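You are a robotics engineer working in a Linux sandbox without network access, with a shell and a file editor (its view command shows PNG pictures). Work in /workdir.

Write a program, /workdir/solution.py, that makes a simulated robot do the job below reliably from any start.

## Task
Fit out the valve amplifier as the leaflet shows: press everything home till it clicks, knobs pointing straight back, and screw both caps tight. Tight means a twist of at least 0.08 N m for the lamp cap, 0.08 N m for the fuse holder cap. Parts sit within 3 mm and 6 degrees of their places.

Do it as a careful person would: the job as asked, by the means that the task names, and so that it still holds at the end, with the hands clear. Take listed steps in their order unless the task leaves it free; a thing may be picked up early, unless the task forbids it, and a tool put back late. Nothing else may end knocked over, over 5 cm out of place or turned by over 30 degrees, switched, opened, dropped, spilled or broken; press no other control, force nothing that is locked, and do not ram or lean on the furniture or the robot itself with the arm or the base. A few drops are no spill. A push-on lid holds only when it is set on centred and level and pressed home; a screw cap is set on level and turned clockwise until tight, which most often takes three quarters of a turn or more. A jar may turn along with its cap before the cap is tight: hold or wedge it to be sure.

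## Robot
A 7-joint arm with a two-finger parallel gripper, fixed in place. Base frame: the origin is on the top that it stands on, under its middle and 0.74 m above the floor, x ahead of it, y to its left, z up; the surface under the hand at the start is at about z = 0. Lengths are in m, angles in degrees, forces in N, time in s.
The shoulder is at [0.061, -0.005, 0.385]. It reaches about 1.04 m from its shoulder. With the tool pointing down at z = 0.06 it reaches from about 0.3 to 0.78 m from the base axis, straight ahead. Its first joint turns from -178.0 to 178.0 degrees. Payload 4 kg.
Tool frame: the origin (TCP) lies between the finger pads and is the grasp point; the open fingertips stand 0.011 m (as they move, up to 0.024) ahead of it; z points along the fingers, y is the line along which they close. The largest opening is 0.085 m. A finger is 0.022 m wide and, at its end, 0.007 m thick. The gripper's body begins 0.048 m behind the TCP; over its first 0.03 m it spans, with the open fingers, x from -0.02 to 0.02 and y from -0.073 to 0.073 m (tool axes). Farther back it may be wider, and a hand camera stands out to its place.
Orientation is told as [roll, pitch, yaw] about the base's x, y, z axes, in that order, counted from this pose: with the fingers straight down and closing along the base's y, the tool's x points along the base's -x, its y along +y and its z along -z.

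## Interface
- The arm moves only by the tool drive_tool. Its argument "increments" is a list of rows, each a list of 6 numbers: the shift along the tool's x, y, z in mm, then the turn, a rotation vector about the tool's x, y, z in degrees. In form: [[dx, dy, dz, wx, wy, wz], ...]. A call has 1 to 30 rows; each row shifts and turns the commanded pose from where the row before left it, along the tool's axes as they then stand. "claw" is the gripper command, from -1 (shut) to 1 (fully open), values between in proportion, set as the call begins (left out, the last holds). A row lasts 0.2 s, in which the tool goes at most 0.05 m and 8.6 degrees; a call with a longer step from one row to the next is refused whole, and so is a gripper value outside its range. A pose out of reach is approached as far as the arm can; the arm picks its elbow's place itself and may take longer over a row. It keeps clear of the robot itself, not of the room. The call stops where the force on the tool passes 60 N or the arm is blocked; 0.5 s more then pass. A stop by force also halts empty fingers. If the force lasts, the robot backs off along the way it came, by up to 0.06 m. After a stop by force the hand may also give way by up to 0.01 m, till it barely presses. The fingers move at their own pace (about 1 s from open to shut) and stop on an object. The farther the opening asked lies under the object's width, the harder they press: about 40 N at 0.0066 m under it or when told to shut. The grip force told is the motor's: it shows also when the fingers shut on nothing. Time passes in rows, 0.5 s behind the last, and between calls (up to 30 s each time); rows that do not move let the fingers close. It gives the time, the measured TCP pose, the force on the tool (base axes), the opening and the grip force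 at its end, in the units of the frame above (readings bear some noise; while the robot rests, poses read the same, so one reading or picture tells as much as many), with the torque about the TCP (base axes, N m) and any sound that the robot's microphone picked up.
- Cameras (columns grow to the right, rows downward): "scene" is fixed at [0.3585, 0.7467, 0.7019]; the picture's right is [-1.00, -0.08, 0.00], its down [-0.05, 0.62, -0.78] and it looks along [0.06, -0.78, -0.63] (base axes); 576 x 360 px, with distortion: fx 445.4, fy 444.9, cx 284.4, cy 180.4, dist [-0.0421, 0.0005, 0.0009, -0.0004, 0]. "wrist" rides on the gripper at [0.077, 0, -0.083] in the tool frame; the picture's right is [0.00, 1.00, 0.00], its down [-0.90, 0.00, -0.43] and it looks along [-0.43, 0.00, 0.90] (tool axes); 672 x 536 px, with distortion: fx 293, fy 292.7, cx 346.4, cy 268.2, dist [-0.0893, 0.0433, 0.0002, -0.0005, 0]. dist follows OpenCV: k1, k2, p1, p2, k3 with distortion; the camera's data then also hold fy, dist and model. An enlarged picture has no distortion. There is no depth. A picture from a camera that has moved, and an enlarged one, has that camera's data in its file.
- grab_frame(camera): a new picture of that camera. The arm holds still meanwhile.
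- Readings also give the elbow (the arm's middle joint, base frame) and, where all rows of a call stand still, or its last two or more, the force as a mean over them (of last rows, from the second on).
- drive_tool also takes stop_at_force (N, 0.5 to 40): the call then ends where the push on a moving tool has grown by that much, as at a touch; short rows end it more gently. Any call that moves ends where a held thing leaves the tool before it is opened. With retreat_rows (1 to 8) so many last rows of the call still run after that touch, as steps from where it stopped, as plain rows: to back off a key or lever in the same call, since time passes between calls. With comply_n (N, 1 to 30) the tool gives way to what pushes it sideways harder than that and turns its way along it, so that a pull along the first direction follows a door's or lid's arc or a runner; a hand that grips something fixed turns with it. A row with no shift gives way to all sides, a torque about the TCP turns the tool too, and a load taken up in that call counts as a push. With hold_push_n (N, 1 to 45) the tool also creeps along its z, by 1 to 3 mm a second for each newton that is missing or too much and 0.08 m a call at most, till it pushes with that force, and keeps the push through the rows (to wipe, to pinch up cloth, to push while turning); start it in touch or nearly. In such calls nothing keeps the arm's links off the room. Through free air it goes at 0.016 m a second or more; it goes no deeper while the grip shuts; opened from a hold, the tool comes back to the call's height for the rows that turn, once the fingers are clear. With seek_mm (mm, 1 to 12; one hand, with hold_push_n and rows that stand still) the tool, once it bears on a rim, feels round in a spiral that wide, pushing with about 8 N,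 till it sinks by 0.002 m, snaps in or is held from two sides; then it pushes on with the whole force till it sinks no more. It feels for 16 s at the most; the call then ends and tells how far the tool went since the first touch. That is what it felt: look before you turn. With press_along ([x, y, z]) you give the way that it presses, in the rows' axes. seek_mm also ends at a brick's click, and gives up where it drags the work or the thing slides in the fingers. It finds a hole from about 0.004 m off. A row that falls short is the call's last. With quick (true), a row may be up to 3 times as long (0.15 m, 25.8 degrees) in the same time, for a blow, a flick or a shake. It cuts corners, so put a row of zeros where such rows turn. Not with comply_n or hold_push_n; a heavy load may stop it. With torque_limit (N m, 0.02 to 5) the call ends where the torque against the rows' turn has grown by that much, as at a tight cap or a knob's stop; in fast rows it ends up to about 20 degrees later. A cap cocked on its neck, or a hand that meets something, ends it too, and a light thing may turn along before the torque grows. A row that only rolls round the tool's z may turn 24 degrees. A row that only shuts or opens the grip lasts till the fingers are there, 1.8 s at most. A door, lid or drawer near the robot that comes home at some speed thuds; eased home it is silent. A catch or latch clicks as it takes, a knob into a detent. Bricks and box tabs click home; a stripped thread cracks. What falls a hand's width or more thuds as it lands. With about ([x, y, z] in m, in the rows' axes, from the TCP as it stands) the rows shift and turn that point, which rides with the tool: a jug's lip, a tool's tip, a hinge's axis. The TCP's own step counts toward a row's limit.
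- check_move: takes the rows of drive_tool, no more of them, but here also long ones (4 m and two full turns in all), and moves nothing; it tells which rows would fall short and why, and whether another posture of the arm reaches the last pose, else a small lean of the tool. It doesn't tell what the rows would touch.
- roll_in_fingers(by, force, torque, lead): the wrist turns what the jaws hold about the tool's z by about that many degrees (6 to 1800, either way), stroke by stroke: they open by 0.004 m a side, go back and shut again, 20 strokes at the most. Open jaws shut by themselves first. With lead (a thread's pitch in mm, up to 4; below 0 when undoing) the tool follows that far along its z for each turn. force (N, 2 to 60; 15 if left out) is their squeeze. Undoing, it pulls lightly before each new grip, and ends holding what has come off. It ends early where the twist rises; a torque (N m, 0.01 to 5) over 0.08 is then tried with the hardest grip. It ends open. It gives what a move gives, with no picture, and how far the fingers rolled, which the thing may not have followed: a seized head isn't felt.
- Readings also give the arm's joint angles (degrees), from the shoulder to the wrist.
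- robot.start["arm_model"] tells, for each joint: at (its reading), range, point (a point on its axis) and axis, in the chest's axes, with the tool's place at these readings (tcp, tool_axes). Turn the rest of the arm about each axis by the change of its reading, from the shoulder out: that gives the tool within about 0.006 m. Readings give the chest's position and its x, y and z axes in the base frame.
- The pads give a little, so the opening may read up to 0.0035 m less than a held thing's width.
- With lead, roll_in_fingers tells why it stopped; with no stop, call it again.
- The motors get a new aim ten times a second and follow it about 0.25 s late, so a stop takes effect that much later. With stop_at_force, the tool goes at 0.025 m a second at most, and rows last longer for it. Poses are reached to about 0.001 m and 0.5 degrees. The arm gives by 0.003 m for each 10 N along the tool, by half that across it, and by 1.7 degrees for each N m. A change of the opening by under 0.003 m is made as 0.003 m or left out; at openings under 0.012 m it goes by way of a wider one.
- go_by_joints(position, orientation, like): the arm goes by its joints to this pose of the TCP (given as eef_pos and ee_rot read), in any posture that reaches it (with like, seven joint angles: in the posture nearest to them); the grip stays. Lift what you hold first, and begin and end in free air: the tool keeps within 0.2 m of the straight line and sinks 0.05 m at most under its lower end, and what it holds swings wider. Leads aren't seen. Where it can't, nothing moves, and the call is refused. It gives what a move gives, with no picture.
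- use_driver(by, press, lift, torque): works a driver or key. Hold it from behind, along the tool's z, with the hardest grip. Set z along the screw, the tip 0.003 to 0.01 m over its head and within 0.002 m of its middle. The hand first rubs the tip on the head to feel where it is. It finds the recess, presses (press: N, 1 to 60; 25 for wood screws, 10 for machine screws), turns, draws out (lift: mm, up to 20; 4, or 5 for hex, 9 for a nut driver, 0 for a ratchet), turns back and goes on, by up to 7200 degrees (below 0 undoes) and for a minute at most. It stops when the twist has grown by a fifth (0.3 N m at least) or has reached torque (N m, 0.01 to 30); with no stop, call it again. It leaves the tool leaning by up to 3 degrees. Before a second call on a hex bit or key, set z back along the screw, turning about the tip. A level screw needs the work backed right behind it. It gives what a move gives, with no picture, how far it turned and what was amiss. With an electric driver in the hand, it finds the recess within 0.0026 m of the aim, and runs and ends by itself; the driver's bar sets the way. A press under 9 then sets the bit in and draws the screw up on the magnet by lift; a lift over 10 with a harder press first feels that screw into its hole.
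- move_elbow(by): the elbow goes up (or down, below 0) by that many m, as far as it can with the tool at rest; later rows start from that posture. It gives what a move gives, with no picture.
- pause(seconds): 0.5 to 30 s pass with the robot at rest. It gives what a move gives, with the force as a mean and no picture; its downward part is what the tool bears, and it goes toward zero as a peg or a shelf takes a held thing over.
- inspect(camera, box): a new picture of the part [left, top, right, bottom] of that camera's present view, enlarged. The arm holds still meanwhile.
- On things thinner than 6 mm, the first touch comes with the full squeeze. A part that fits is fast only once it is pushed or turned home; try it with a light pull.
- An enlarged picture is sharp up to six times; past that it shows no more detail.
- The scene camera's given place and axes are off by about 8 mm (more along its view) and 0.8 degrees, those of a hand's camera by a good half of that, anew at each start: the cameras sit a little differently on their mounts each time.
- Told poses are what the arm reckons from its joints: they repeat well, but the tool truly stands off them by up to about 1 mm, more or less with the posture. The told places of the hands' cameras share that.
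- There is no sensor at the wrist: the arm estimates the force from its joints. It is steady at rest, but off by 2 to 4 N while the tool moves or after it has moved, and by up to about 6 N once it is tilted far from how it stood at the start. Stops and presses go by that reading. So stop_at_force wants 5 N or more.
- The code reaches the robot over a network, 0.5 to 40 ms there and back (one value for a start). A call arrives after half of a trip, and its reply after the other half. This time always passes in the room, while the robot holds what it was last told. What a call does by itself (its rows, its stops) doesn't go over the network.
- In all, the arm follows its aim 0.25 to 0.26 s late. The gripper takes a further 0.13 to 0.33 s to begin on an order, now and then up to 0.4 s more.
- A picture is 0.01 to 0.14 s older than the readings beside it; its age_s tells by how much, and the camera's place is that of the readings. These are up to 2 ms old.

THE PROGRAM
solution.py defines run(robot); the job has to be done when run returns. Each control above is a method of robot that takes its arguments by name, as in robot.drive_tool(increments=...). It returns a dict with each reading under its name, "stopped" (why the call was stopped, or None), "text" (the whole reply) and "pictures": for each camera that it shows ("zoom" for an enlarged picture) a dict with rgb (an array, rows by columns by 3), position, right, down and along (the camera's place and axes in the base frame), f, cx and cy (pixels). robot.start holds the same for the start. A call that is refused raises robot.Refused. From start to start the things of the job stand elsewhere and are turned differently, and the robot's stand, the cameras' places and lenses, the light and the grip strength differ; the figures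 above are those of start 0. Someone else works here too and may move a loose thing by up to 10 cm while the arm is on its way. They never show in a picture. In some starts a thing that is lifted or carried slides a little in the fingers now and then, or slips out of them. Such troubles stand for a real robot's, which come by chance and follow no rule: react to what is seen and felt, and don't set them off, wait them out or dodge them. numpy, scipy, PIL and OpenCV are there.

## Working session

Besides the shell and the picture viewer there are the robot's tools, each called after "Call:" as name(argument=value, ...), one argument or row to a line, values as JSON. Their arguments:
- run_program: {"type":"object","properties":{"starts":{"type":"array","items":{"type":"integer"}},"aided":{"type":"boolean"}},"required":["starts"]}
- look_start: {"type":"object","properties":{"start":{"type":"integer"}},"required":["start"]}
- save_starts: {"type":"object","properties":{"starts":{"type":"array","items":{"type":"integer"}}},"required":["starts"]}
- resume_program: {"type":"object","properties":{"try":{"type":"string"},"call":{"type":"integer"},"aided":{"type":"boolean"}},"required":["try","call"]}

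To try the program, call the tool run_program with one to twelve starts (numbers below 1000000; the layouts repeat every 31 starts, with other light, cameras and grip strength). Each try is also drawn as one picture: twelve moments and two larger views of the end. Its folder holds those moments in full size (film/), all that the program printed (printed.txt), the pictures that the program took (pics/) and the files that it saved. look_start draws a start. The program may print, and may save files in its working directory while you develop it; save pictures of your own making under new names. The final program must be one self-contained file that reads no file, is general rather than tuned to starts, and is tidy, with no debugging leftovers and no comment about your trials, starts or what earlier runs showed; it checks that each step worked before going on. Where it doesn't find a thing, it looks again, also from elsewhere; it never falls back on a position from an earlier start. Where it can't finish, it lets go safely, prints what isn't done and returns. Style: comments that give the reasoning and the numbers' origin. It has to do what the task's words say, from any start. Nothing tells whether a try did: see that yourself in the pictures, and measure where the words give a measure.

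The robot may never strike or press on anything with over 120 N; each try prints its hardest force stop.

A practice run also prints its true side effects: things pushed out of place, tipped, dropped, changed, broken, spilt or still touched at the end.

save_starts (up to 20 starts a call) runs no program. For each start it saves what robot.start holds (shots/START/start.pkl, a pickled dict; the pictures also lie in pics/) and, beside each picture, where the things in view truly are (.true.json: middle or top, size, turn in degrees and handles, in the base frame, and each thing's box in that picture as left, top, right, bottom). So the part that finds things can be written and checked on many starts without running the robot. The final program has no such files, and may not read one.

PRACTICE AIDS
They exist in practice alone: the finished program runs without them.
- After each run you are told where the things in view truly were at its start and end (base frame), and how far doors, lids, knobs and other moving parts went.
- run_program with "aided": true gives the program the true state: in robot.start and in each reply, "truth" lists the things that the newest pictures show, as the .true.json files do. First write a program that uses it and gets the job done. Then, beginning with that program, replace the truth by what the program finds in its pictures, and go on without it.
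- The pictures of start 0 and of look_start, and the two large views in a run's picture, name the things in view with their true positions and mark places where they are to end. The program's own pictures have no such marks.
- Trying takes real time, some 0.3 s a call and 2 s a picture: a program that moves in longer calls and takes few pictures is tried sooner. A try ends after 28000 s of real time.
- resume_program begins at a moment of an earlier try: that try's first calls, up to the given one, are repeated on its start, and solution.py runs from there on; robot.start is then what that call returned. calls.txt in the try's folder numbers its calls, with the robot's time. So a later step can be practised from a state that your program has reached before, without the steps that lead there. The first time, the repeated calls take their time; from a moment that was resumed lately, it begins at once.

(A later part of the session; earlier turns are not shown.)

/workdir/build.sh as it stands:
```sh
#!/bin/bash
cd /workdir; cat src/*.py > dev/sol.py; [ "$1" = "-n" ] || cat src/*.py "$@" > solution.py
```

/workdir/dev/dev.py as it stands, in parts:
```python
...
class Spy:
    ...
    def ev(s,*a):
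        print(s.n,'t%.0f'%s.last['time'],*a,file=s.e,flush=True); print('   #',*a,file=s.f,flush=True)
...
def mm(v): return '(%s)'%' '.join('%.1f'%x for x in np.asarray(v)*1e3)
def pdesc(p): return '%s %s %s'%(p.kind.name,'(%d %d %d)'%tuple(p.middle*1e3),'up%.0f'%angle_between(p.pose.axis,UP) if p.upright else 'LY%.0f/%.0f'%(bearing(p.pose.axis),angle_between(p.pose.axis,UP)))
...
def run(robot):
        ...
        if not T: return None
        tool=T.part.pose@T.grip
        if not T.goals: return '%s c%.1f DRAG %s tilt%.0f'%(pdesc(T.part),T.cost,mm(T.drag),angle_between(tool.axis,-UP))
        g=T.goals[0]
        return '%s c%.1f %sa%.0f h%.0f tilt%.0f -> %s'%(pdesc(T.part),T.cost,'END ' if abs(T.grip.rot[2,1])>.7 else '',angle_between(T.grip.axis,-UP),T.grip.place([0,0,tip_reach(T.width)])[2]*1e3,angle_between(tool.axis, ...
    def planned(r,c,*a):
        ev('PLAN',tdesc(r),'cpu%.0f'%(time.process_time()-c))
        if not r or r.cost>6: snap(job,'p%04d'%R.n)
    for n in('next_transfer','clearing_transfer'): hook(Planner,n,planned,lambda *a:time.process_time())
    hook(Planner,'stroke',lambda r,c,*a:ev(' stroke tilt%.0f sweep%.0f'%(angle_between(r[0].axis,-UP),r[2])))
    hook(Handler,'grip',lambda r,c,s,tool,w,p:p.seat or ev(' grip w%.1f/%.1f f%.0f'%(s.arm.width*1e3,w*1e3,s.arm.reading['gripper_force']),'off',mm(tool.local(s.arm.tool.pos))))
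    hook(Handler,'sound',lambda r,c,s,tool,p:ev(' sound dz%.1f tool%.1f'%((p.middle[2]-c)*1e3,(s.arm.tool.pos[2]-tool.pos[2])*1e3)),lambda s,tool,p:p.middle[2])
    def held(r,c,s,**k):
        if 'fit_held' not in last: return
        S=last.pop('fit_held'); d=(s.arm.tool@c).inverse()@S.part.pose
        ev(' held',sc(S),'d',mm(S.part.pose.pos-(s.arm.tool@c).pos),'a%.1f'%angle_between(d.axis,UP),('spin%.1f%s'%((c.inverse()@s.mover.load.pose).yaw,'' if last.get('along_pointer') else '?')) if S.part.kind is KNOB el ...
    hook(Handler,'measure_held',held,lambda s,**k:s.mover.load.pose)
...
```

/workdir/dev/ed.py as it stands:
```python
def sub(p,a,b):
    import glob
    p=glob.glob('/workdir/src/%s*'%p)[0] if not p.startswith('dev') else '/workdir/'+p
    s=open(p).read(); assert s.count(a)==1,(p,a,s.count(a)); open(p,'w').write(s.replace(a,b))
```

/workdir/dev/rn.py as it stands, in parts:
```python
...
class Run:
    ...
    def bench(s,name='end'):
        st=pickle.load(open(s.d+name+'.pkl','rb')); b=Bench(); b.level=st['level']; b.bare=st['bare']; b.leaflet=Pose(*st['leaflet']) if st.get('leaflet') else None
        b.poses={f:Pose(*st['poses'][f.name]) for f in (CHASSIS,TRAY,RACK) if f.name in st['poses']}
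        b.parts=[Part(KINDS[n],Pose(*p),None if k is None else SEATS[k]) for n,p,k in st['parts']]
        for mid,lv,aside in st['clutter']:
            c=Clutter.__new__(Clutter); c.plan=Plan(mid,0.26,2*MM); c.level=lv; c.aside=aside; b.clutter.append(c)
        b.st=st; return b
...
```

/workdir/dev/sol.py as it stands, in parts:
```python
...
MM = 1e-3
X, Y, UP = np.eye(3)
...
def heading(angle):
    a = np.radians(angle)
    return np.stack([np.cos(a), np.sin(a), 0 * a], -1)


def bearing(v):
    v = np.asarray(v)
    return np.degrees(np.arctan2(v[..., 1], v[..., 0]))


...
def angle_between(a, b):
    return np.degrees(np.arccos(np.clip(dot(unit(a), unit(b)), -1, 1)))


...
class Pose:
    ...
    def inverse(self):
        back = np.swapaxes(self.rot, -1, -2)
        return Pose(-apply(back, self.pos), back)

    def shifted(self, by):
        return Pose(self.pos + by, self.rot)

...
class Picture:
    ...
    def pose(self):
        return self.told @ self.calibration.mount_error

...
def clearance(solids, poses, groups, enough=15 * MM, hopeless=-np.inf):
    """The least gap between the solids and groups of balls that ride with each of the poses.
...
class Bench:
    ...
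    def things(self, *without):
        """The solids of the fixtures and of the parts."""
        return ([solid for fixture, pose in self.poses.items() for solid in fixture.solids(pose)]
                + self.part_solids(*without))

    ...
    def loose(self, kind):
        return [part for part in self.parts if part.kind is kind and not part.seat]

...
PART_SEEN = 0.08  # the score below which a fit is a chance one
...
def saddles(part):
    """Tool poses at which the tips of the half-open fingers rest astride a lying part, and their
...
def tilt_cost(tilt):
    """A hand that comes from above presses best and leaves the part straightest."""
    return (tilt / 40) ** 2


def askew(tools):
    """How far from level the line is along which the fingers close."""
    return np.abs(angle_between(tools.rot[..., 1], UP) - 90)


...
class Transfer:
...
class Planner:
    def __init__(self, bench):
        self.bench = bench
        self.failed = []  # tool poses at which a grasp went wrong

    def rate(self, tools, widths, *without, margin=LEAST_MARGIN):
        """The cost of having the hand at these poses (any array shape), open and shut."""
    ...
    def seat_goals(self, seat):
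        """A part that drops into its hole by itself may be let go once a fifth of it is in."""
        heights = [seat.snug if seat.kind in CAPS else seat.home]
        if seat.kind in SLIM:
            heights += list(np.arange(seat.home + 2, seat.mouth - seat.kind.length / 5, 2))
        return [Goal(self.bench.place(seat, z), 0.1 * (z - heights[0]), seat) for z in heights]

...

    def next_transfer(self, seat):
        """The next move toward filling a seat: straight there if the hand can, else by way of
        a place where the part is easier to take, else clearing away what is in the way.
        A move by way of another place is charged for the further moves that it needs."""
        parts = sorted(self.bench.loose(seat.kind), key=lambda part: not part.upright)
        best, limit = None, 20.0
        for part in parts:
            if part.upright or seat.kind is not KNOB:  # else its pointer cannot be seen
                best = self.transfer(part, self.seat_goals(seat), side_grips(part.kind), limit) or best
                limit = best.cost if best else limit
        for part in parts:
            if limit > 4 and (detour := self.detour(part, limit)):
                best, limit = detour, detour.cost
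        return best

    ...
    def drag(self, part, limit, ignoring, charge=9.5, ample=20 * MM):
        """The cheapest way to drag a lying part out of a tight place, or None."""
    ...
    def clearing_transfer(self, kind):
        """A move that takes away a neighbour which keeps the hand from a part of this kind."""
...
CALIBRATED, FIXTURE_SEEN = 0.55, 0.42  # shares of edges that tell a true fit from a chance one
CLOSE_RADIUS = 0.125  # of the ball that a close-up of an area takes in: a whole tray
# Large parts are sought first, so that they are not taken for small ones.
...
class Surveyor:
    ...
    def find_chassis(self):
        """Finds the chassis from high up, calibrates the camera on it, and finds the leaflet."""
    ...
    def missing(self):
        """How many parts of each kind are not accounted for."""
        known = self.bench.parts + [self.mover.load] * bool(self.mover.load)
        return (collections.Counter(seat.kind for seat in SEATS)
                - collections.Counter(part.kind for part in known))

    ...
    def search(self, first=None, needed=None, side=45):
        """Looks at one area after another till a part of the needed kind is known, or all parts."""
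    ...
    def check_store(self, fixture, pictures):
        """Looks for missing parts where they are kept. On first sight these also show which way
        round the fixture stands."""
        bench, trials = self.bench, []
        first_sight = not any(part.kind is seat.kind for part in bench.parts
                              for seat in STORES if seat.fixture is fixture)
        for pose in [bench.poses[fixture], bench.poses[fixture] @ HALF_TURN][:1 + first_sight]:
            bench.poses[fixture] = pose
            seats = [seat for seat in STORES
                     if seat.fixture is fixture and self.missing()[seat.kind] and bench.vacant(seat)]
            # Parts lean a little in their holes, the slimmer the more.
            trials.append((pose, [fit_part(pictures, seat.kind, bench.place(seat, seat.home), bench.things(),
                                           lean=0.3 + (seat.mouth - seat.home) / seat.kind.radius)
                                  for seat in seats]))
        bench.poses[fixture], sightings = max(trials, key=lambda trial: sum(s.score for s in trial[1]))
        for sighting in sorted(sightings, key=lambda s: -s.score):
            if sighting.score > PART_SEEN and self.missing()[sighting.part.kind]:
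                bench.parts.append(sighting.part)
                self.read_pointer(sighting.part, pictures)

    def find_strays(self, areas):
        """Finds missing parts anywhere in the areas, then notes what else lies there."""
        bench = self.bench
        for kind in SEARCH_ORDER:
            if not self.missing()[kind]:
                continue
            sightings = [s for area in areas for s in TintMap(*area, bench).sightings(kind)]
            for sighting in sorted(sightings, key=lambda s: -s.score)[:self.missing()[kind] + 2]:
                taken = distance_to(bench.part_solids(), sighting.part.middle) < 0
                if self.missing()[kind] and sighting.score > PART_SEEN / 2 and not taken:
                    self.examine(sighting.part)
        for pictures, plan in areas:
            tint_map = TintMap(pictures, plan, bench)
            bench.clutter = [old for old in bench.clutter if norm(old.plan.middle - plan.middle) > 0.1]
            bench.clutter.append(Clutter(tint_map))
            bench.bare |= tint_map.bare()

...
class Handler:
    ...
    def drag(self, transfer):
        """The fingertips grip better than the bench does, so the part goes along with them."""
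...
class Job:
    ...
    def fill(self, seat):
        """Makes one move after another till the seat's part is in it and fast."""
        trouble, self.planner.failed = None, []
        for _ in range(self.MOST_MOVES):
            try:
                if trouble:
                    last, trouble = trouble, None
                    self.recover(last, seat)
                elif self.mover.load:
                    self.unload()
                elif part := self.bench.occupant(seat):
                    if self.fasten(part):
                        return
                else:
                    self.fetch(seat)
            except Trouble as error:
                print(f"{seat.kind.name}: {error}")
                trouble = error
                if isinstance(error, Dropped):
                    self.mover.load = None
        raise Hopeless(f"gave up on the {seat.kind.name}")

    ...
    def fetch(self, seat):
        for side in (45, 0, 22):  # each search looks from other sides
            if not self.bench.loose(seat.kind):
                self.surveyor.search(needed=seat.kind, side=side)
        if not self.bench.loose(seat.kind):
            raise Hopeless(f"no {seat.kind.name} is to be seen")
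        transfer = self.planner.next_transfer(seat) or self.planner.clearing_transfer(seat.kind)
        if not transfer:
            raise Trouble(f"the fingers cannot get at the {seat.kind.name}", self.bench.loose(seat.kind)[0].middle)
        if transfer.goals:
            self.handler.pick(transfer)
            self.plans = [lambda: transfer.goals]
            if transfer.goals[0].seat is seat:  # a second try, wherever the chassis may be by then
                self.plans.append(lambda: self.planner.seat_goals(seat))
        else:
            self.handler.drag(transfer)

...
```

```bash
cd /workdir; cat src/57_finding.py src/20_robot.py
```

```text
# --------------------------------------------------------------------------------------
# Finding parts
# --------------------------------------------------------------------------------------

UPSIDE_DOWN = about(Y, 180.0)
PART_SEEN = 0.08  # the score below which a fit is a chance one


def end_for_end(kind, pose):
    return pose @ Pose([0, 0, kind.length * MM], UPSIDE_DOWN)


def part_edges(kind, others):
    """The `edges` function of fit_edges for a part. What known things hide is worked out once.
    A picture in which the cloth hides most of the part is of no use."""
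    in_view = {}

    def edges(picture, pose):
        if picture not in in_view:
            points, tangents = kind.edges(pose.local(picture.pose.pos))
            shown = in_sight([kind.opaque(pose)] + others, pose.place(points), picture.pose.pos)
            in_view[picture] = points[shown], tangents[shown]
        points, tangents = in_view[picture]
        bare = ~picture.veiled(pose.place(points))
        bare &= bare.sum() > 0.4 * len(bare)
        return points[bare], tangents[bare]
    return edges


def tint_share(pictures, kind, pose, others):
    """How far the faces that the pictures show have the kind's colours (0 to 1). Shiny faces
    mirror the bench where they are seen at a slant, so those count for little."""
    points, normals, bands = (column[::5] for column in kind.skin)
    points, normals, bands = pose.place(points), normals @ pose.rot.T, bands[:, 0]
    found, total = np.zeros((2, len(kind.bands)))
    for picture in pictures:
        px, facing = picture.project(points), dot(normals, unit(picture.pose.pos - points))
        use = np.flatnonzero((facing > 0.2) & (bands >= 0) & picture.shows(px) & ~picture.veiled(points))
        if len(use):
            use = use[in_sight([kind.shape(pose)] + others, points[use], picture.pose.pos)]
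            tints = sample(picture.tints, px[use]) / 255
            for band, (tint, _, _) in enumerate(kind.bands):
                weight = facing[use] ** 3 * (bands[use] == band)
                found[band] += weight @ tints[:, tint]
                total[band] += weight.sum()
    weight = np.sqrt(total)
    return float(np.sqrt(found / np.maximum(total, 1e-9)) @ weight / max(weight.sum(), 1e-9)) ** 2


@dataclass
class Sighting:
    part: Part
    edges: float  # the share of its edges that the pictures show
    tints: float  # the share of its faces that have the right colour

    @property
    def score(self):
        return self.edges * self.tints

    @property
    def certainty(self):
        """Edges count for more than colours, since a shield may mirror its colour away."""
        return self.edges * max(self.tints, 0) ** 0.25

    @property
    def sure(self):
        """Whether a part is where it was expected. Fits to empty sockets reach about 0.35."""
        return self.certainty > 0.42


def fit_part(pictures, kind, pose, others, shift=2.0, rise=0.3, lean=0.5, swing=5.0):
    """Fits a part to pictures, from a pose whose place is known to about `shift` and `rise` (mm)
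    and whose slope and yaw are known to about `lean` and `swing`."""
    part = Part(kind, pose)
    across = unit(np.cross(UP, pose.axis)) if part.lying else X
    axes = np.array([across * lean, UP * swing if part.lying else Y * lean])

    def moved(x):
        return pose.turned(turn(x[3:] @ axes), part.middle).shifted(x[:3] * MM)

    x, support = fit_edges(pictures, lambda x, picture: (moved(x), picture.pose), part_edges(kind, others),
                           [shift, shift, rise, 1, 1], (3 * shift, 1, 0.6, 0.6), search=True)
    return Sighting(Part(kind, moved(x)), support, tint_share(pictures, kind, moved(x), others))


def fit_either_way(pictures, kind, pose, bench, others, thorough=False):
    """Fits a part from a rough pose, with either end as its top. If thorough, one that lies is also
    tried slid along its axis, where a fit is most easily caught, and propped up on something (mm)."""
    fits, starts = [], [(0, 0), (-4, 0), (4, 0), (0, 5), (0, 11)]
    for (slide, lift), way in itertools.product(starts if thorough and Part(kind, pose).lying else starts[:1],
                                                (pose, end_for_end(kind, pose))):
        way = way.shifted((slide * pose.axis + lift * UP) * MM)
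        rough = fit_part(pictures, kind, way, [], shift=2.5, rise=1 + lift / 5, lean=3 + lift / 2, swing=8).part
        if rough.lying:
            way = rough.pose if lift else bench.lay_down(kind, rough.middle, bearing(rough.pose.axis))
            fits.append(fit_part(pictures, kind, way, others, shift=1, rise=0.7, lean=3, swing=3))
            fits[-1].edges -= 0.03 * bool(lift)  # the plainer account wins a tie
        else:
            fits.append(fit_part(pictures, kind, way, others))
    return max(fits, key=lambda fit: fit.score)


def hole_shown(pictures, kind, pose, others):
    """Above 0 if the end that should have the hole looks so, below 0 if it is plain black."""
    radius, height = kind.hole
    rim, tangents = ring(0, 0, height, radius, kind.spacing / 2)
    face = pose.place(ring(0, 0, height, (radius + kind.radius) / 2, kind.spacing / 2)[0])
    outward, evidence = pose.axis * (1 if height else -1), 0.0
    for picture in pictures:
        facing, px = unit(picture.pose.pos - face.mean(0)) @ outward, picture.project(face)
        shown = in_sight(others, face, picture.pose.pos) & picture.shows(px)
        if facing > 0.2 and shown.mean() > 0.4:
            black = sample(picture.tints, px[shown])[:, BLACK].mean() / 255
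            support = fit_edges([picture], lambda x, picture: (pose.shifted(x * MM), picture.pose),
                                lambda *_: (rim, tangents), [1, 1, 1], (3, 0.6, 0.6), search=True)[1]
            evidence += facing * shown.mean() * (0.35 - black * (1 - support))
    return evidence


def fit_held(picture, load, grip_height, others):
    """Fits a part to a picture of it in the hand. Between the pads it can only slide, mostly
    along its axis, and swivel about the line along which they close. Its radius shows to about
    0.12 mm, which leaves the camera's distance that much in doubt."""
    pose = picture.tool @ load.pose
    closing, pivot = picture.tool.rot[:, 1], pose.place([0, 0, grip_height])
    axes = np.array([pose.axis, np.cross(closing, pose.axis), closing])
    doubt = (Part(load.kind, pose).middle - picture.pose.pos) * 0.12 / load.kind.radius

    def state(x, picture):
        return (pose.turned(turn(x[3] * closing), pivot).shifted(x[:3] @ axes * MM),
                picture.pose.shifted(x[4] * doubt))

    x, support = fit_edges([picture], state, part_edges(load.kind, others), [3, 1, 0.25, 3, 1],
                           (8, 0.8, 0.5, 0.4), search=True)
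    pose = state(x, picture)[0]
    return Sighting(Part(load.kind, pose), support, tint_share([picture], load.kind, pose, others))


def along_pointer(picture, pose):
    """A knob's pose turned so that x lies along the white bar on its top; None if none is seen.
    The bar's own direction is used, because 0.3 mm of error in the middle would make 3 degrees."""
    light = picture.tone().mean(-1)

    def contrast(angles, asides):
        """How much lighter it is just inside both long sides of a bar 1.6 mm wide than outside."""
        along, across = heading(angles)[:, None, None], heading(angles + 90)[:, None, None]
        points = (np.arange(2.5, 8.3, 0.25)[:, None] * along + UP * (KNOB.length + 0.3)
                  + (asides[:, None] + [-1.05, -0.55, 0.55, 1.05])[..., None, None] * across)
        seen = sample(light, picture.project(pose.place(points * MM)))
        return np.sqrt(np.maximum(seen[:, [1, 2]] - seen[:, [0, 3]], 0)).mean(-1).prod(-1)

    angles, asides = grid(np.arange(0, 360, 3), np.arange(-1.2, 1.3, 0.15))
    rough = angles[contrast(angles, asides).argmax()]
    angles, asides = grid(rough + np.arange(-12, 12.1, 0.3), np.arange(-1.6, 1.61, 0.04))
    scores = contrast(angles, asides)
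    if scores.max() < 0.35 or unit(picture.pose.pos - pose.pos) @ pose.axis < 0.3:
        return None
    return pose @ Pose(rot=about(UP, angles[scores > 0.9 * scores.max()].mean()))


def sharpest(pictures, point):
    """The pictures that show a point, the most detailed first."""
    return sorted((p for p in pictures if p.shows(p.project(point))), key=lambda p: p.pixel_size(point))


class TintMap:
    """The tints over a plan of the bench, as the mean of all pictures in which nothing known is
    in the way. A thing shows sharply only in the layer at its own height."""
    STEP = 6 * MM

    def __init__(self, pictures, plan, bench):
        self.pictures, self.plan, self.bench = pictures, plan, bench
        self.ground = bench.ground(np.dstack([plan.xy, 0 * plan.xy[..., 0]]))
        # A fixture's body hides only what is lower. All else that is known is left out altogether.
        bodies = bench.slabs()[1:]
        known = [solid.corners() for solid in bench.things() if isinstance(solid, Rod)]
        known += [leaflet_solid(bench.leaflet, 2).corners()] if bench.leaflet else []
        self.covers = []  # for each pixel, the height below which it shows nothing of use
        for picture in pictures:
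            cover = np.full(picture.open.shape, -1, np.float32)
            for box in sorted(bodies, key=lambda box: box.top):
                cover[picture.covered([box.corners()], 0) > 0] = box.top
            cover[picture.covered(known + [ROBOT_STAND[0].corners()], MM) > 0] = 1
            self.covers.append(cover)
        self.layer = functools.cache(self.layer)

    def layer(self, level):
        """Tints (0 to 1) this many steps above the ground, and how many pictures show each cell."""
        points = np.dstack([self.plan.xy, self.ground + level * self.STEP])
        total, views = 0, 0
        for picture, cover in zip(self.pictures, self.covers):
            px = picture.project(points)
            seen = picture.shows(px) & (sample(cover, px) < points[..., 2] + MM)
            total, views = total + sample(picture.tints, px) * (seen / 255)[..., None], views + seen
        return (total / np.maximum(views, min(1.5, len(self.pictures)))[..., None]).astype(np.float32), views

    def foreign(self, level, breadth):
        """Cells of the bare bench where all pictures show something unknown, at least so broad.
        Deep shade on wood looks like rust."""
        tints, views = self.layer(level)
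        cells = ((tints[..., WOOD] + tints[..., RUST] < 0.2) & (views > 1)
                 & (self.ground < self.bench.level + MM))
        disc = cv2.getStructuringElement(cv2.MORPH_ELLIPSE, (int(breadth / self.plan.cell) | 1,) * 2)
        return cv2.morphologyEx(cells.astype(np.uint8), cv2.MORPH_OPEN, disc)

    def bare(self):
        """The squares in which nothing but the bench top is seen."""
        wood = (self.layer(0)[0][..., WOOD] > 0.6) & (self.ground < self.bench.level + MM)
        squares, hits = np.unique(np.round(self.plan.xy[wood] / SQUARE), axis=0, return_counts=True)
        return set(map(tuple, squares[hits > 0.85 * (SQUARE / self.plan.cell) ** 2]))

    def mean_at(self, points, weights, tint):
        """For each cell, the weighted mean of a tint at these offsets from it."""
        half = int(np.abs(points[:, :2]).max() / self.plan.cell) + 1
        column, row = np.round(points[:, :2] / self.plan.cell).astype(int).T + half
        levels, mean = np.round(points[:, 2] / self.STEP).astype(int), 0
        for level in np.unique(levels):
            kernel = np.zeros((2 * half + 1,) * 2, np.float32)
            np.add.at(kernel, (row, column), weights * (levels == level) / weights.sum())
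            mean = mean + cv2.filter2D(self.layer(level)[0][..., tint], -1, kernel,
                                       borderType=cv2.BORDER_CONSTANT)
        return mean

    def match(self, kind, pose):
        """For each cell, how much it looks like the part in this pose: the right tints on the
        faces that look up, and no grey in a ring around them."""
        points, facing, bands = pose.place(kind.skin[0]), kind.skin[1] @ pose.rot[2], kind.skin[2][:, 0]
        uppermost = points[:, 2] > Part(kind, pose).middle[2]
        shares = [self.mean_at(points[use], facing[use] ** 2, tint)
                  for band, (tint, _, _) in enumerate(kind.bands)
                  if (use := (bands == band) & (facing > 0.5) & uppermost).any()]
        if not shares:
            return np.zeros_like(self.ground)
        rim = np.abs(facing) < 0.3
        around = (points + 4 * MM * kind.skin[1] @ pose.rot.T)[rim & uppermost | rim & Part(kind, pose).lying]
        return np.prod(np.abs(shares), 0) ** (1 / len(shares)) - 0.7 * self.mean_at(around, np.ones(len(around)), GREY)

    def candidates(self, kind, most):
        """Rough poses at the likeliest places for a part: lying, upright or upside down."""
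        lying = [Pose([0, 0, kind.radius * MM], about(UP, yaw) @ about(Y, 90.0))
                 @ Pose([0, 0, -kind.length / 2 * MM]) for yaw in np.arange(0, 360, 12.0)]
        found, cluttered = [], cv2.dilate(self.foreign(1, 0.04), np.ones((7, 7)))
        for poses, count in ((lying, most), ([Pose(), end_for_end(kind, Pose())], most // 2)):
            scores = np.array([self.match(kind, pose) for pose in poses])
            best = scores.max(0) * (1 - 0.4 * cluttered)  # plugs in the cable case look like valves
            low = self.ground < self.bench.level + 0.06  # nothing gets onto a transformer
            cells = self.plan.peaks(low * scores.max(0) - 0.12, kind.radius * MM, 4 * count)
            for cell in sorted(cells, key=lambda cell: -best[cell])[:count]:
                pose = poses[scores[:, cell[0], cell[1]].argmax()]
                found.append((pose.shifted([*self.plan.xy[cell], self.ground[cell]]), best[cell]))
        return found

    def sightings(self, kind, most=5):
        """The candidates for a part after fitting them either way round, best first."""
        others, found = self.bench.things(), []
        for pose, match in self.candidates(kind, most):
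            pictures = sharpest(self.pictures, Part(kind, pose).middle)[:6]
            found.append(fit_either_way(pictures, kind, pose, self.bench, others))
            found[-1].tints *= match
        return sorted(found, key=lambda s: -s.score)


class Clutter:
    """A solid for whatever else lies about: the space that looks foreign from all sides, in three
    layers. That covers the cable case. The cloth is a heap besides, which the hand can throw over:
    in stereo it rises from 40 mm at its hem to 130 mm, at about 45 degrees."""
    LAYERS = ((1, 12 * MM), (3, 26 * MM), (5, 45 * MM))  # TintMap level, and top
    HEM, PEAK = 58 * MM, 140 * MM  # the heap's height 12 mm inside the hem, and its greatest
    BEYOND = np.array([0, 0, 0, 0.2])  # how far each layer, and the heap, may go on past the plan

    def __init__(self, tint_map):
        self.plan, self.level, layers = tint_map.plan, tint_map.bench.level, []
        for level, _ in self.LAYERS:
            layers.append(tint_map.foreign(level, 9 * MM) * (layers[-1] if layers else 1))
        patches = cv2.connectedComponents(layers[-1])[1]
        cloth = np.bincount(patches.ravel(), tint_map.layer(3)[0][..., CLOTH].ravel() - 0.4) > 0
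        heap = np.zeros_like(layers[-1])
        if cloth[1:].any():  # folds hide parts of it, hence the hull; the layers tell its hem better
            cv2.fillConvexPoly(heap, cv2.convexHull(cv2.findNonZero(layers[-1] * cloth[patches])), 1)
            heap = cv2.erode(cv2.dilate(heap, np.ones((9, 9))), np.ones((21, 21)))
        layers.append(heap)
        aside = [cv2.distanceTransform(1 - cells, cv2.DIST_L2, 5) - cv2.distanceTransform(cells, cv2.DIST_L2, 5)
                 for cells in layers]
        self.aside = np.minimum(np.dstack(aside) * np.float32(self.plan.cell), 0.3)

    def distance(self, points):
        index = self.plan.index(points)
        inside = np.clip(index, 0, self.plan.count - 1)
        beyond = norm(index - inside)[..., None] * self.plan.cell - self.BEYOND
        *layers, hem = np.moveaxis(np.maximum(sample(self.aside, inside), np.where(beyond > 0, beyond, -1)), -1, 0)
        height = points[..., 2] - self.level
        heap = np.maximum(outside(hem, height - self.PEAK), (hem + height - self.HEM) / np.sqrt(2))
        return functools.reduce(np.minimum, [outside(aside, height - top)
                                             for aside, (_, top) in zip(layers, self.LAYERS)], heap)


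# --------------------------------------------------------------------------------------
# The arm's links and the hand's shape
# --------------------------------------------------------------------------------------

# Link lengths and sideways offsets follow from the joint axes in robot.start["arm_model"].
SHOULDER = np.array([0.060, 0.0, 0.385])
UPPER_ARM, FOREARM, WRIST_TO_TCP = 0.4208, 0.3143, 0.3098
SHOULDER_ASIDE, ELBOW_ASIDE = -0.0118, 0.0128
# The joints' ranges, less some room for corrections. The elbow (joint 4, 145 degrees) keeps
# the wrist 0.245 m from the shoulder, so places near the base need a leaning tool.
JOINT_LIMIT = np.array([150, 118, 165, 142, 160, 110, 165])
BEFORE_POST = 106  # joint 1: any farther to the left, the arm gets behind the post on its foot plate


def tool_pose(q):
    """The tool's pose at these joint angles."""
    q = np.moveaxis(np.asarray(q, float), -1, 0)
    shoulder = about(UP, q[0]) @ about(Y, q[1])
    upper = shoulder @ about(UP, -q[2])
    fore = upper @ about(Y, q[3])
    rot = fore @ about(UP, -q[4]) @ about(Y, q[5]) @ about(UP, 180 - q[6])
    return Pose(SHOULDER + SHOULDER_ASIDE * shoulder[..., 1] + upper @ [0, ELBOW_ASIDE, UPPER_ARM]
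                + FOREARM * fore[..., 2] + WRIST_TO_TCP * rot[..., 2], rot)


def all_postures(tool, swivels):
    """Joint angles for tool poses: (pose, choice, joint), with joint 3 at each of `swivels` and
    the wrist bent either way; and how awkward each is (infinite where it is out of range)."""
    wrist = (tool.pos - WRIST_TO_TCP * tool.axis - SHOULDER)[..., None, :]
    s3, c3 = np.sin(np.radians(swivels)), np.cos(np.radians(swivels))
    # The wrist's distance from the shoulder is a * cos(q4) + b * sin(q4) + a constant.
    a, b = 2 * UPPER_ARM * FOREARM, -2 * SHOULDER_ASIDE * FOREARM * s3
    rest = (dot(wrist, wrist) - UPPER_ARM ** 2 - FOREARM ** 2 - SHOULDER_ASIDE ** 2
            - ELBOW_ASIDE ** 2 - 2 * SHOULDER_ASIDE * ELBOW_ASIDE * c3)
    q4 = np.arctan2(b, a) + np.arccos(np.clip(rest / np.hypot(a, b), -1, 1))
    ahead = FOREARM * np.sin(q4) * c3 + ELBOW_ASIDE * s3
    aside = SHOULDER_ASIDE + ELBOW_ASIDE * c3 - FOREARM * np.sin(q4) * s3
    out = np.sqrt(np.maximum(dot(wrist[..., :2], wrist[..., :2]) - aside ** 2, 0))
    q1 = bearing(wrist) - np.degrees(np.arctan2(aside, out))
    q2 = np.degrees(np.arctan2(out, wrist[..., 2])
                    - np.arctan2(ahead, UPPER_ARM + FOREARM * np.cos(q4)))
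    q3, q4 = swivels + 0 * q4, np.degrees(q4)
    fore = about(UP, q1) @ about(Y, q2) @ about(UP, -q3) @ about(Y, q4)
    m = np.swapaxes(fore, -1, -2) @ tool.rot[..., None, :, :]
    q5, q6 = -bearing(m[..., 2]), angle_between(m[..., 2], UP)
    q7 = 180 - np.degrees(np.arctan2(m[..., 2, 1], -m[..., 2, 0]))
    q = wrap(np.concatenate([np.stack([q1, q2, q3, q4, q5, q6, q7], -1),
                             np.stack([q1, q2, q3, q4, q5 + 180, -q6, q7 + 180], -1)], -2))
    # A straight wrist is harmless while joint 6 can still pitch the tool (joint 5 near 0).
    nimble = np.hypot(np.sin(np.radians(q[..., 5])), 0.4 * np.cos(np.radians(q[..., 4])))
    room = JOINT_LIMIT - np.abs(q)
    cost = ((q[..., 2] / 40) ** 2 + (q[..., 4] / 110) ** 2 + 4 * np.maximum(0, 0.4 - nimble)
            # Rows rarely bend the wrist backward by much, nor backward and aside at once.
            + (np.minimum(q[..., 5] + 30, 0) / 50) ** 2 + (q[..., 5] < 0) * (q[..., 4] / 65) ** 2
            + (np.maximum(0, 1 - room[..., 3:] / [6, 25, 25, 25]) ** 2).sum(-1))
    fine = ((room > 0).all(-1) & (q[..., 0] < BEFORE_POST) & (q[..., 3] > 15) & (nimble > 0.2)
            & (np.tile(out, 2) > 0.05))
    return q, np.where(fine, cost, np.inf)


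def posture(tool, near=None):
    """The handiest joint angles for tool poses, and their cost; `near` favours like angles."""
    q, cost = all_postures(tool, np.array([0, 5, -5, 11, -11, 19, -19, 29, -29, 41, -41, 55, -55.]))
    if near is not None:
        cost = cost + norm((q - near) * [1, 1, 1, 1, 1, 1, 0.4]) / 60
    best = cost.argmin(-1)[..., None]
    return (np.take_along_axis(q, best[..., None], -2)[..., 0, :],
            np.take_along_axis(cost, best, -1)[..., 0])


def tip_reach(width):
    """How far the fingertips stand ahead of the TCP: they swing on links 57.5 mm long, which
    gives the 11 mm (open) to 24 mm (nearly shut) that the robot's description names."""
    return np.sqrt(0.0575 ** 2 - (width / 2 - 0.0057) ** 2) - 0.033


def hand_blocks(width):
    """The hand as convex blocks: (corners in the tool's frame, spacing of test points).
    Sizes in mm, from the robot's description and from pictures of the hand."""
    gap, tip = width / 2 / MM, tip_reach(width) / MM
    swing = np.arcsin(37 / 57.5) - np.arcsin((gap - 5.7) / 57.5)
    knuckle_y, knuckle_z = 30.6 + 31.8 * np.cos(swing - 0.13), -83.5 + 31.8 * np.sin(swing - 0.13)
    finger = [  # two cross-sections each: (half width in x, least y, greatest y, z); spacing
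        ((11, gap, gap + 7, tip), (11, gap, gap + 7.5, tip - 11), 3.7),
        ((11, gap, gap + 12, tip - 11), (11, gap, gap + 15, tip - 34), 6),
        ((14, gap, gap + 17, tip - 34), (14, gap + 2, gap + 31, tip - 46), 8),
        ((20, gap + 1, gap + 14, tip - 41), (20, 6, 22, -78), 11),
        ((14, gap + 18, gap + 31, tip - 48), (14, knuckle_y - 7, knuckle_y + 9, knuckle_z - 6), 11)]
    blocks = []
    for (near, far, spacing), side in itertools.product(finger, (1, -1)):
        blocks.append(([(x * half, side * y, z) for half, low, high, z in (near, far)
                        for y in (low, high) for x in (-1, 1)], spacing))
    for (xs, ys, zs), spacing in [
            (((-20, 20), (-42, 42), (-62, -90)), 13),     # palm
            (((-36, 36), (-38, 38), (-80, -140)), 16),    # the gripper's round base
            (((-54, -36), (-16, 16), (-84, -120)), 12),   # plug opposite the camera
            (((36, 66), (-8, 8), (-88, -118)), 14),       # camera's bracket
            (((62, 99), (-15, 15), (-76, -113)), 12),     # camera
            (((36, 76), (-47, 47), (-140, -182)), 20)]:   # housing on the wrist
        blocks.append(([(x, y, z) for z in zs for y in ys for x in xs], spacing))
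    return [(np.array(corners, float) * MM, spacing * MM) for corners, spacing in blocks]


def clustered(balls, size=20):
    """Balls (x, y, z, radius) in compact groups of equal size, by halving again and again."""
    if len(balls) <= size:
        return np.resize(balls, (1, size, 4))
    balls = balls[balls[:, np.ptp(balls[:, :3], axis=0).argmax()].argsort()]
    half = size * -(-len(balls) // (2 * size))
    return np.concatenate([clustered(balls[:half], size), clustered(balls[half:], size)])


@functools.lru_cache(64)
def hand_balls(width):
    """Groups of balls that cover the hand and the wrist, for tests of clearance.
    Coarser blocks get larger balls, so that nothing slips through between them."""
    balls = []
    for corners, spacing in hand_blocks(width):
        cube = corners.reshape(2, 2, 2, 3)
        counts = [int(np.ceil(norm(np.diff(cube, axis=k)).max() / spacing)) + 1 for k in range(3)]
        shares = np.stack(grid(*[np.linspace(0, 1, n) for n in counts]), -1)
        shares = shares[((shares == 0) | (shares == 1)).any(1)]
        weights = [np.stack([1 - s, s], -1) for s in shares.T]
        points = np.einsum("na,nb,nc,abcd->nd", *weights, cube)
        balls.append(np.c_[points, np.full(len(points), max(0, spacing - 4 * MM) / 4)])
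    wrist = [(0, 0, -z, 0.048) for z in np.arange(0.16, 0.28, 0.025)] + [(0, 0, -WRIST_TO_TCP, 0.075)]
    return np.concatenate([clustered(np.vstack(balls)), clustered(np.array(wrist))])
```

```bash
cd /workdir/dev; python3 - <<'E'
from ed import sub
sub('70',"""        for sighting in sorted(sightings, key=lambda s: -s.score):
            if sighting.score > PART_SEEN and self.missing()[sighting.part.kind]:
""","""        for sighting in sorted(sightings, key=lambda s: -s.certainty):
            # Fits to empty places in a store stay under 0.15, those to parts in them reach 0.4.
            if sighting.certainty > 0.28 and self.missing()[sighting.part.kind]:
""")
sub('70',"sighting.score > PART_SEEN / 2 and not taken","sighting.score > WORTH_A_LOOK and not taken")
sub('70',"CLOSE_RADIUS = 0.125","WORTH_A_LOOK = 0.04  # the score below which a rough sighting is a chance one\nCLOSE_RADIUS = 0.125")
sub('57',"PART_SEEN = 0.08  # the score below which a fit is a chance one\n","")
sub('65',"""        self.failed = []  # tool poses at which a grasp went wrong
""","""        self.failed = []  # tool poses at which a grasp went wrong
        self.detours = 0  # moves made for the present seat that did not end there
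""")
sub('65',"def next_transfer(self, seat):","def next_transfer(self, seat, limit=20.0):")
sub('65',"""        A move by way of another place is charged for the further moves that it needs.\"\"\"
        parts = sorted(self.bench.loose(seat.kind), key=lambda part: not part.upright)
        best, limit = None, 20.0
""","""        A move by way of another place is charged for the further moves that it needs.\"\"\"
        best, parts = None, sorted(self.bench.loose(seat.kind), key=lambda part: not part.upright)
""")
sub('65',"""        for part in parts:
            if limit > 4 and (detour""","""        if best:  # if it is the seat that is awkward, no further detour will help
            limit -= 4 * self.detours
        for part in parts:
            if limit > 4 and (detour""")
sub('65',"""        \"\"\"The next move toward filling a seat: straight there if the hand can, else by way of
        a place where the part is easier to take, else clearing away what is in the way.
        A move by way of another place is charged for the further moves that it needs.\"\"\"""","""        \"\"\"The next move toward filling a seat: straight there, or by way of a place where the part
        is easier to take. The latter is charged for the further moves that it needs.\"\"\"""")
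sub('90',"trouble, self.planner.failed = None, []","trouble, self.planner.failed, self.planner.detours = None, [], 0")
sub('90',"""        transfer = self.planner.next_transfer(seat) or self.planner.clearing_transfer(seat.kind)
""","""        planner = self.planner
        transfer = (planner.next_transfer(seat) or planner.clearing_transfer(seat.kind)
                    or planner.next_transfer(seat, limit=35))
""")
sub('90',"""                self.plans.append(lambda: self.planner.seat_goals(seat))
""","""                self.plans.append(lambda: planner.seat_goals(seat))
            else:
                planner.detours += 1
""")
sub('dev/dev.py',"def planned(r,c,*a):","def planned(r,c,*a,**k):")
sub('dev/dev.py',"planned,lambda *a:time.process_time())","planned,lambda *a,**k:time.process_time())")
E
cd ..; cat src/50_arm.py; grep -n "PART_SEEN" dev/*.py | grep -v sol.py | cut -c1-120; cat dev/x1.py
```

```text
# --------------------------------------------------------------------------------------
# Driving the arm
# --------------------------------------------------------------------------------------

FULLY_OPEN = 0.085
STILL = [0.0] * 6


class Arm:
    """The robot's controls in terms of poses. All poses are in the frame that the wrist camera's
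    told places are in; the tool's readings stand off that by a small constant, which is added."""

    def __init__(self, robot):
        self.robot, self.reading = robot, robot.start
        self.calibration = Calibration()
        self.offset = np.zeros(3)
        self.offset = (Picture(robot.start["pictures"]["wrist"], self.calibration, FULLY_OPEN).tool.pos
                       - self.tool.pos)
        self.lens = robot.start["pictures"]["wrist"]
        self.clicks = 0

    @property
    def tool(self):
        rot = Rotation.from_euler("xyz", self.reading["ee_rot"], degrees=True).as_matrix()
        return Pose(self.reading["eef_pos"] + self.offset, rot @ POINTING_DOWN)

    @property
    def joints(self):
        return np.array(self.reading["joint angles"], float)

    @property
    def width(self):
        return float(self.reading["width"])

    def is_at(self, pose):
        """Whether a free move has got there, but for what the next one makes up."""
        return norm(self.tool.pos - pose.pos) < 8 * MM and norm(rotvec_of(self.tool.rot.T @ pose.rot)) < 4

    def ask(self, control, **arguments):
        reply = getattr(self.robot, control)(**arguments)
        self.clicks += any(sound in str(reply.get("heard")) for sound in ("snap", "click"))
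        return reply

    def call(self, control, **arguments):
        self.reading = self.ask(control, **arguments)
        if "left the tool" in (self.reading["stopped"] or ""):
            raise Dropped("the part slipped out of the fingers", self.tool.pos)
        return self.reading

    def follow(self, poses, rest=0, **options):
        """Drives through the poses, one row each. Returns why it was stopped, or None.
        Rows count from the measured pose, so whatever the last move left over is made up."""
        steps = [a.inverse() @ b for a, b in zip([self.tool, *poses], poses)]
        rows = [[*map(float, step.pos / MM), *map(float, rotvec_of(step.rot))] for step in steps]
        rows += [STILL] * rest
        for first in range(0, len(rows), 30):
            stopped = self.call("drive_tool", increments=rows[first:first + 30], **options)["stopped"]
            if stopped:
                return stopped
        return None

    def glide(self, goal, step=0.03, **options):
        """Drives straight to a pose in rows of at most `step`."""
        return self.follow(list(straight_way(self.tool, goal, step)), **options)

    def settle(self, goal, within=0.35 * MM):
        """The joints stick and slip by up to 1 mm, so steer out what a move left over."""
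        for _ in range(4):
            if norm((goal.pos - self.tool.pos) * [1, 1, 0.5]) < within:
                break
            self.follow([self.tool.toward(goal, 0.8)], rest=1)

    def set_posture(self, goal, q):
        """Goes to a pose by the joints, which unlike rows also sets the elbow and the wrist.
        Tells whether the arm found a way."""
        angles = Rotation.from_matrix(goal.rot @ POINTING_DOWN).as_euler("xyz", degrees=True)
        try:
            return not self.call("go_by_joints", position=(goal.pos - self.offset).tolist(),
                                 orientation=angles.tolist(), like=q.tolist())["stopped"]
        except self.robot.Refused:
            return False

    def open_to(self, width):
        self.follow([], rest=1, claw=float(np.clip(2 * width / FULLY_OPEN - 1, -1, 1)))

    def push_down(self, force, poses=(), rest=0, **options):
        """Bears straight down with this force, at rest or while following the poses."""
        along = (-UP @ self.tool.rot).tolist()
        return self.follow(poses, rest, hold_push_n=force, press_along=along, **options)

    def picture(self):
        data = self.ask("grab_frame", camera="wrist")["pictures"]["wrist"]
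        return Picture(data, self.calibration, self.width)

    def pixels(self, points, tool):
        """Where points lie in the wrist camera's picture at tool poses, distortion aside."""
        local = (tool @ CAMERA_MOUNT @ self.calibration.mount_error).inverse().place(points)
        xy = local[..., :2] / np.maximum(local[..., 2:], 1e-3)
        return xy * self.lens["f"] + [self.lens["cx"], self.lens["cy"]]

    def close_up(self, point, radius, margin=3 * MM):
        """An enlarged picture of the ball about a point."""
        camera = self.tool @ CAMERA_MOUNT
        rim = point + radius * np.vstack([camera.rot.T[:2], -camera.rot.T[:2]])
        middle = np.array([self.lens["cx"], self.lens["cy"]])
        xy = (self.pixels(rim, self.tool) - middle) / self.lens["f"]
        r2 = np.minimum(dot(xy, xy), 2)[:, None]
        px = middle + self.lens["f"] * xy * (1 + self.lens["dist"][0] * r2 + self.lens["dist"][1] * r2 ** 2)
        size = np.array(self.lens["rgb"].shape[1::-1])
        # Past six times an enlarged picture shows no more detail.
        half = size / 2 * np.clip((np.ptp(px, axis=0) / size).max(), 1 / 6, 0.9)
        middle = np.clip((px.min(0) + px.max(0)) / 2, half, size - half)
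        box = np.round(np.r_[middle - half, middle + half]).astype(int).tolist()
        data = self.ask("inspect", camera="wrist", box=box)["pictures"]["zoom"]
        return Picture(data, self.calibration, self.width, margin)


dev/sol_old.py:1220:PART_SEEN, STRAY_SEEN = 0.08, 0.14  # scores that tell a true fit from a chance one
dev/sol_old.py:1273:        return self.score > PART_SEEN or self.edges > 0.7
dev/sol_old.py:2122:            if sighting.score > PART_SEEN and self.missing()[sighting.part.kind]:
dev/sol_old.py:2135:                if self.missing()[kind] and sighting.score > PART_SEEN / 2 and not taken:

# experiment: drag
def experiment(job,R):
    import os
    arm,b,pl,h,sv,mv=job.arm,job.bench,job.planner,job.handler,job.surveyor,job.mover
    sv.find_chassis(); sv.search(); row=b.row()
    def drag(part,share,way,force):
        k=part.kind; hh={'bulb':18,'preamp valve':27,'shield':31}[k.name]; r=k.radius_at(hh); w=round(2*r*share)*MM; out=np.sqrt(r*r-(w/2/MM)**2)
        tilt=np.array([90.,-90,75,-75,105,-105]); o=(out+11*np.abs(np.cos(np.radians(tilt))))*np.sign(tilt)
        g=Grips(Pose(np.c_[o,0*o,hh+0*o]*MM,POINTING_DOWN@about(Y,tilt))@Pose([0,0,-tip_reach(w)]),w+0*o,0*o)
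        T=g.tools(part.pose); c=pl.rate(T,w-4*MM,part)+pl.rate(T.shifted(way),w-4*MM,part)+(askew(T)/20)**2+(np.abs(np.abs(tilt)-90)/15)[:,None]
        i=np.unravel_index(c.argmin(),c.shape); tool=T[i]; R.ev('DRAG',pdesc(part),'w',w,'cost',c[i],'askew',askew(tool),tilt[i[0]])
        if not np.isfinite(c[i]): return
        up=h.stand_off(tool,part); arm.open_to(w); mv.travel(tool.shifted(up)); p0=part.pose; sv.glance(part,rise=.15); tool=tool.shifted(part.pose.pos-p0.pos)
        h.feel_to(tool.shifted(unit(up)*2*MM),up); arm.push_down(force,rest=3); arm.close_up(part.middle,0.05)
        arm.push_down(force,list(straight_way(arm.tool,arm.tool.shifted(way),0.005))); arm.close_up(part.middle+way,0.05)
        arm.glide(arm.tool.shifted(up),0.01); part.pose=part.pose.shifted(way); sv.glance(part,shift=6,swing=10)
    P=[p for p in b.parts if p.lying and p.kind is PREAMP][0]
    drag(P,0.6,row.rot@[0,-0.04,0],5); drag(P,0.6,row.rot@[0,-0.04,0],8); drag(P,0.8,row.rot@[-0.02,-0.02,0],5)
    P=[p for p in b.parts if p.lying and p.kind is BULB][0]
    drag(P,0.6,row.rot@[0,0.03,0],5); drag(P,0.8,row.rot@[0,0.03,0],5)
```

```bash
cd /workdir; cat > dev/x2.py <<'E'

# experiment: the real drag code path
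def experiment(job,R):
    arm,b,pl,h,sv,mv=job.arm,job.bench,job.planner,job.handler,job.surveyor,job.mover
    sv.find_chassis(); sv.search()
    for P in [p for p in b.parts if p.lying]:
        tools,w=saddles(P); best=None
        for a in (0,180,30,-30,150,210):
            shift=0.03*heading(bearing(P.pose.axis)+a)
            if clearance(b.things(P),P.pose.shifted(np.linspace(0,1,6)[:,None]*shift),P.kind.balls).min()<-1*MM: continue
            way=tools[None].shifted(np.linspace(0,1,6)[:,None,None]*shift)
            c=pl.rate(way,w,P,margin=0).max(0)+tilt_cost(2*angle_between(tools.axis,-UP))+askew(tools)/7
            if best is None or c.min()<best.cost: best=Transfer(P,P.pose.inverse()@tools[c.argmin()],w,[],c.min(),shift)
        R.ev('DRAG',pdesc(P),best and (best.cost,mm(best.drag)))
        if best and np.isfinite(best.cost):
            try: h.drag(best)
            except Trouble as t: R.ev('TR',t)
E
./build.sh dev/dev.py dev/x2.py; python3 -c "import solution"
```

```text
(no output)
```

Call:
run_program(
  starts=[28,13],
  aided=true,
)

```text
start 28: the program ran to its end; ended at 234 s after 134 calls; force stops 0; side effects: none; picture: runs/025_start28/film.png
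truly, at the start (base frame, m): amplifier chassis middle [0.28, 0.21, 0.057], turned -90.0 degrees; preamp valve middle [0.238, 0.582, 0.041], turned -90.0 degrees; valve shield middle [0.369, -0.054, 0.022], turned 150.0 degrees; preamp valve middle [0.238, 0.522, 0.041], turned -90.0 degrees; valve shield middle [0.348, -0.115, 0.039], turned -90.0 degrees; preamp valve middle [0.226, 0.417, 0.011], turned 166.0 degrees; valve shield middle [0.348, -0.18, 0.039], turned -90.0 degrees; power valve middle [0.3, 0.582, 0.05], turned -90.0 degrees; power valve middle [0.3, 0.522, 0.05], turned -90.0 degrees; rectifier valve middle [0.3, 0.462, 0.055], turned -90.0 degrees; amplifier knob middle [0.298, -0.047, 0.017], turned -70.0 degrees; amplifier knob middle [0.298, -0.109, 0.017], turned -125.0 degrees; amplifier knob middle [0.298, -0.171, 0.017], turned -40.0 degrees; amplifier knob middle [0.255, -0.059, 0.017], turned -100.0 degrees; amplifier knob middle [0.255, -0.121, 0.017], turned -60.0 degrees; amplifier knob middle [0.255, -0.183, 0.017], turned -145.0 degrees
truly, at the end (base frame, m): amplifier chassis middle [0.28, 0.21, 0.057], turned -90.0 degrees; mains fuse middle [0.208, -0.145, 0.024], turned -90.0 degrees; preamp valve middle [0.238, 0.582, 0.041], turned -90.0 degrees; valve shield middle [0.545, -0.175, 0.014], turned -30.0 degrees; preamp valve middle [0.238, 0.522, 0.041], turned -90.0 degrees; valve shield middle [0.348, -0.115, 0.039], turned -90.0 degrees; preamp valve middle [0.226, 0.417, 0.011], turned 166.0 degrees; valve shield middle [0.348, -0.18, 0.039], turned -90.0 degrees; power valve middle [0.3, 0.582, 0.05], turned -90.0 degrees; power valve middle [0.3, 0.522, 0.05], turned -90.0 degrees; rectifier valve middle [0.3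, 0.462, 0.055], turned -90.0 degrees; amplifier knob middle [0.298, -0.047, 0.017], turned -70.0 degrees; amplifier knob middle [0.298, -0.109, 0.017], turned -125.0 degrees; amplifier knob middle [0.298, -0.171, 0.017], turned -40.0 degrees; amplifier knob middle [0.255, -0.059, 0.017], turned -100.0 degrees; amplifier knob middle [0.255, -0.121, 0.017], turned -60.0 degrees
done 0 t234 cpu33 calls 134 rss 479 0 troubles

start 13: the program ran to its end; ended at 329 s after 186 calls; force stops 0; side effects: none; picture: runs/025_start13/film.png
truly, at the start (base frame, m): amplifier chassis middle [0.28, 0.16, 0.057], turned -90.0 degrees; preamp valve middle [0.228, 0.536, 0.041], turned -88.0 degrees; valve shield middle [0.37, -0.095, 0.022], turned -142.0 degrees; preamp valve middle [0.231, 0.476, 0.041], turned -88.0 degrees; valve shield middle [0.348, -0.165, 0.039], turned -90.0 degrees; preamp valve middle [0.245, 0.369, 0.011], turned 0.0 degrees; valve shield middle [0.361, -0.21, 0.022], turned -24.0 degrees; power valve middle [0.29, 0.539, 0.05], turned -88.0 degrees; power valve middle [0.293, 0.479, 0.05], turned -88.0 degrees; rectifier valve middle [0.296, 0.419, 0.055], turned -88.0 degrees; amplifier knob middle [0.298, -0.097, 0.017], turned -70.0 degrees; amplifier knob middle [0.298, -0.159, 0.017], turned -125.0 degrees; amplifier knob middle [0.298, -0.221, 0.017], turned -40.0 degrees; amplifier knob middle [0.255, -0.109, 0.017], turned -100.0 degrees; amplifier knob middle [0.255, -0.171, 0.017], turned -60.0 degrees; amplifier knob middle [0.255, -0.233, 0.017], turned -145.0 degrees
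truly, at the end (base frame, m): amplifier chassis middle [0.28, 0.16, 0.057], turned -90.0 degrees; mains fuse middle [0.206, -0.197, 0.024], turned -91.0 degrees; preamp valve middle [0.228, 0.536, 0.041], turned -88.0 degrees; valve shield middle [0.429, -0.08, 0.014], turned -175.0 degrees; preamp valve middle [0.231, 0.476, 0.041], turned -88.0 degrees; valve shield middle [0.346, -0.169, 0.039], turned -91.0 degrees; preamp valve middle [0.221, 0.369, 0.01], turned -90.0 degrees; valve shield middle [0.358, -0.218, 0.022], turned -24.0 degrees; power valve middle [0.29, 0.539, 0.05], turned -88.0 degrees; power valve middle [0.293, 0.479, 0.05], turned -88.0 degrees; rectifier valve middle [0.296, 0.419, 0.055], turned -88.0 degrees; amplifier knob middle [0.297, -0.1, 0.017], turned -71.0 degrees; amplifier knob middle [0.296, -0.162, 0.017], turned -126.0 degrees; amplifier knob middle [0.295, -0.224, 0.017], turned -41.0 degrees; amplifier knob middle [0.254, -0.111, 0.017], turned -101.0 degrees; amplifier knob middle [0.253, -0.173, 0.017], turned -61.0 degrees
done 0 t329 cpu37 calls 186 rss 462 0 troubles
```

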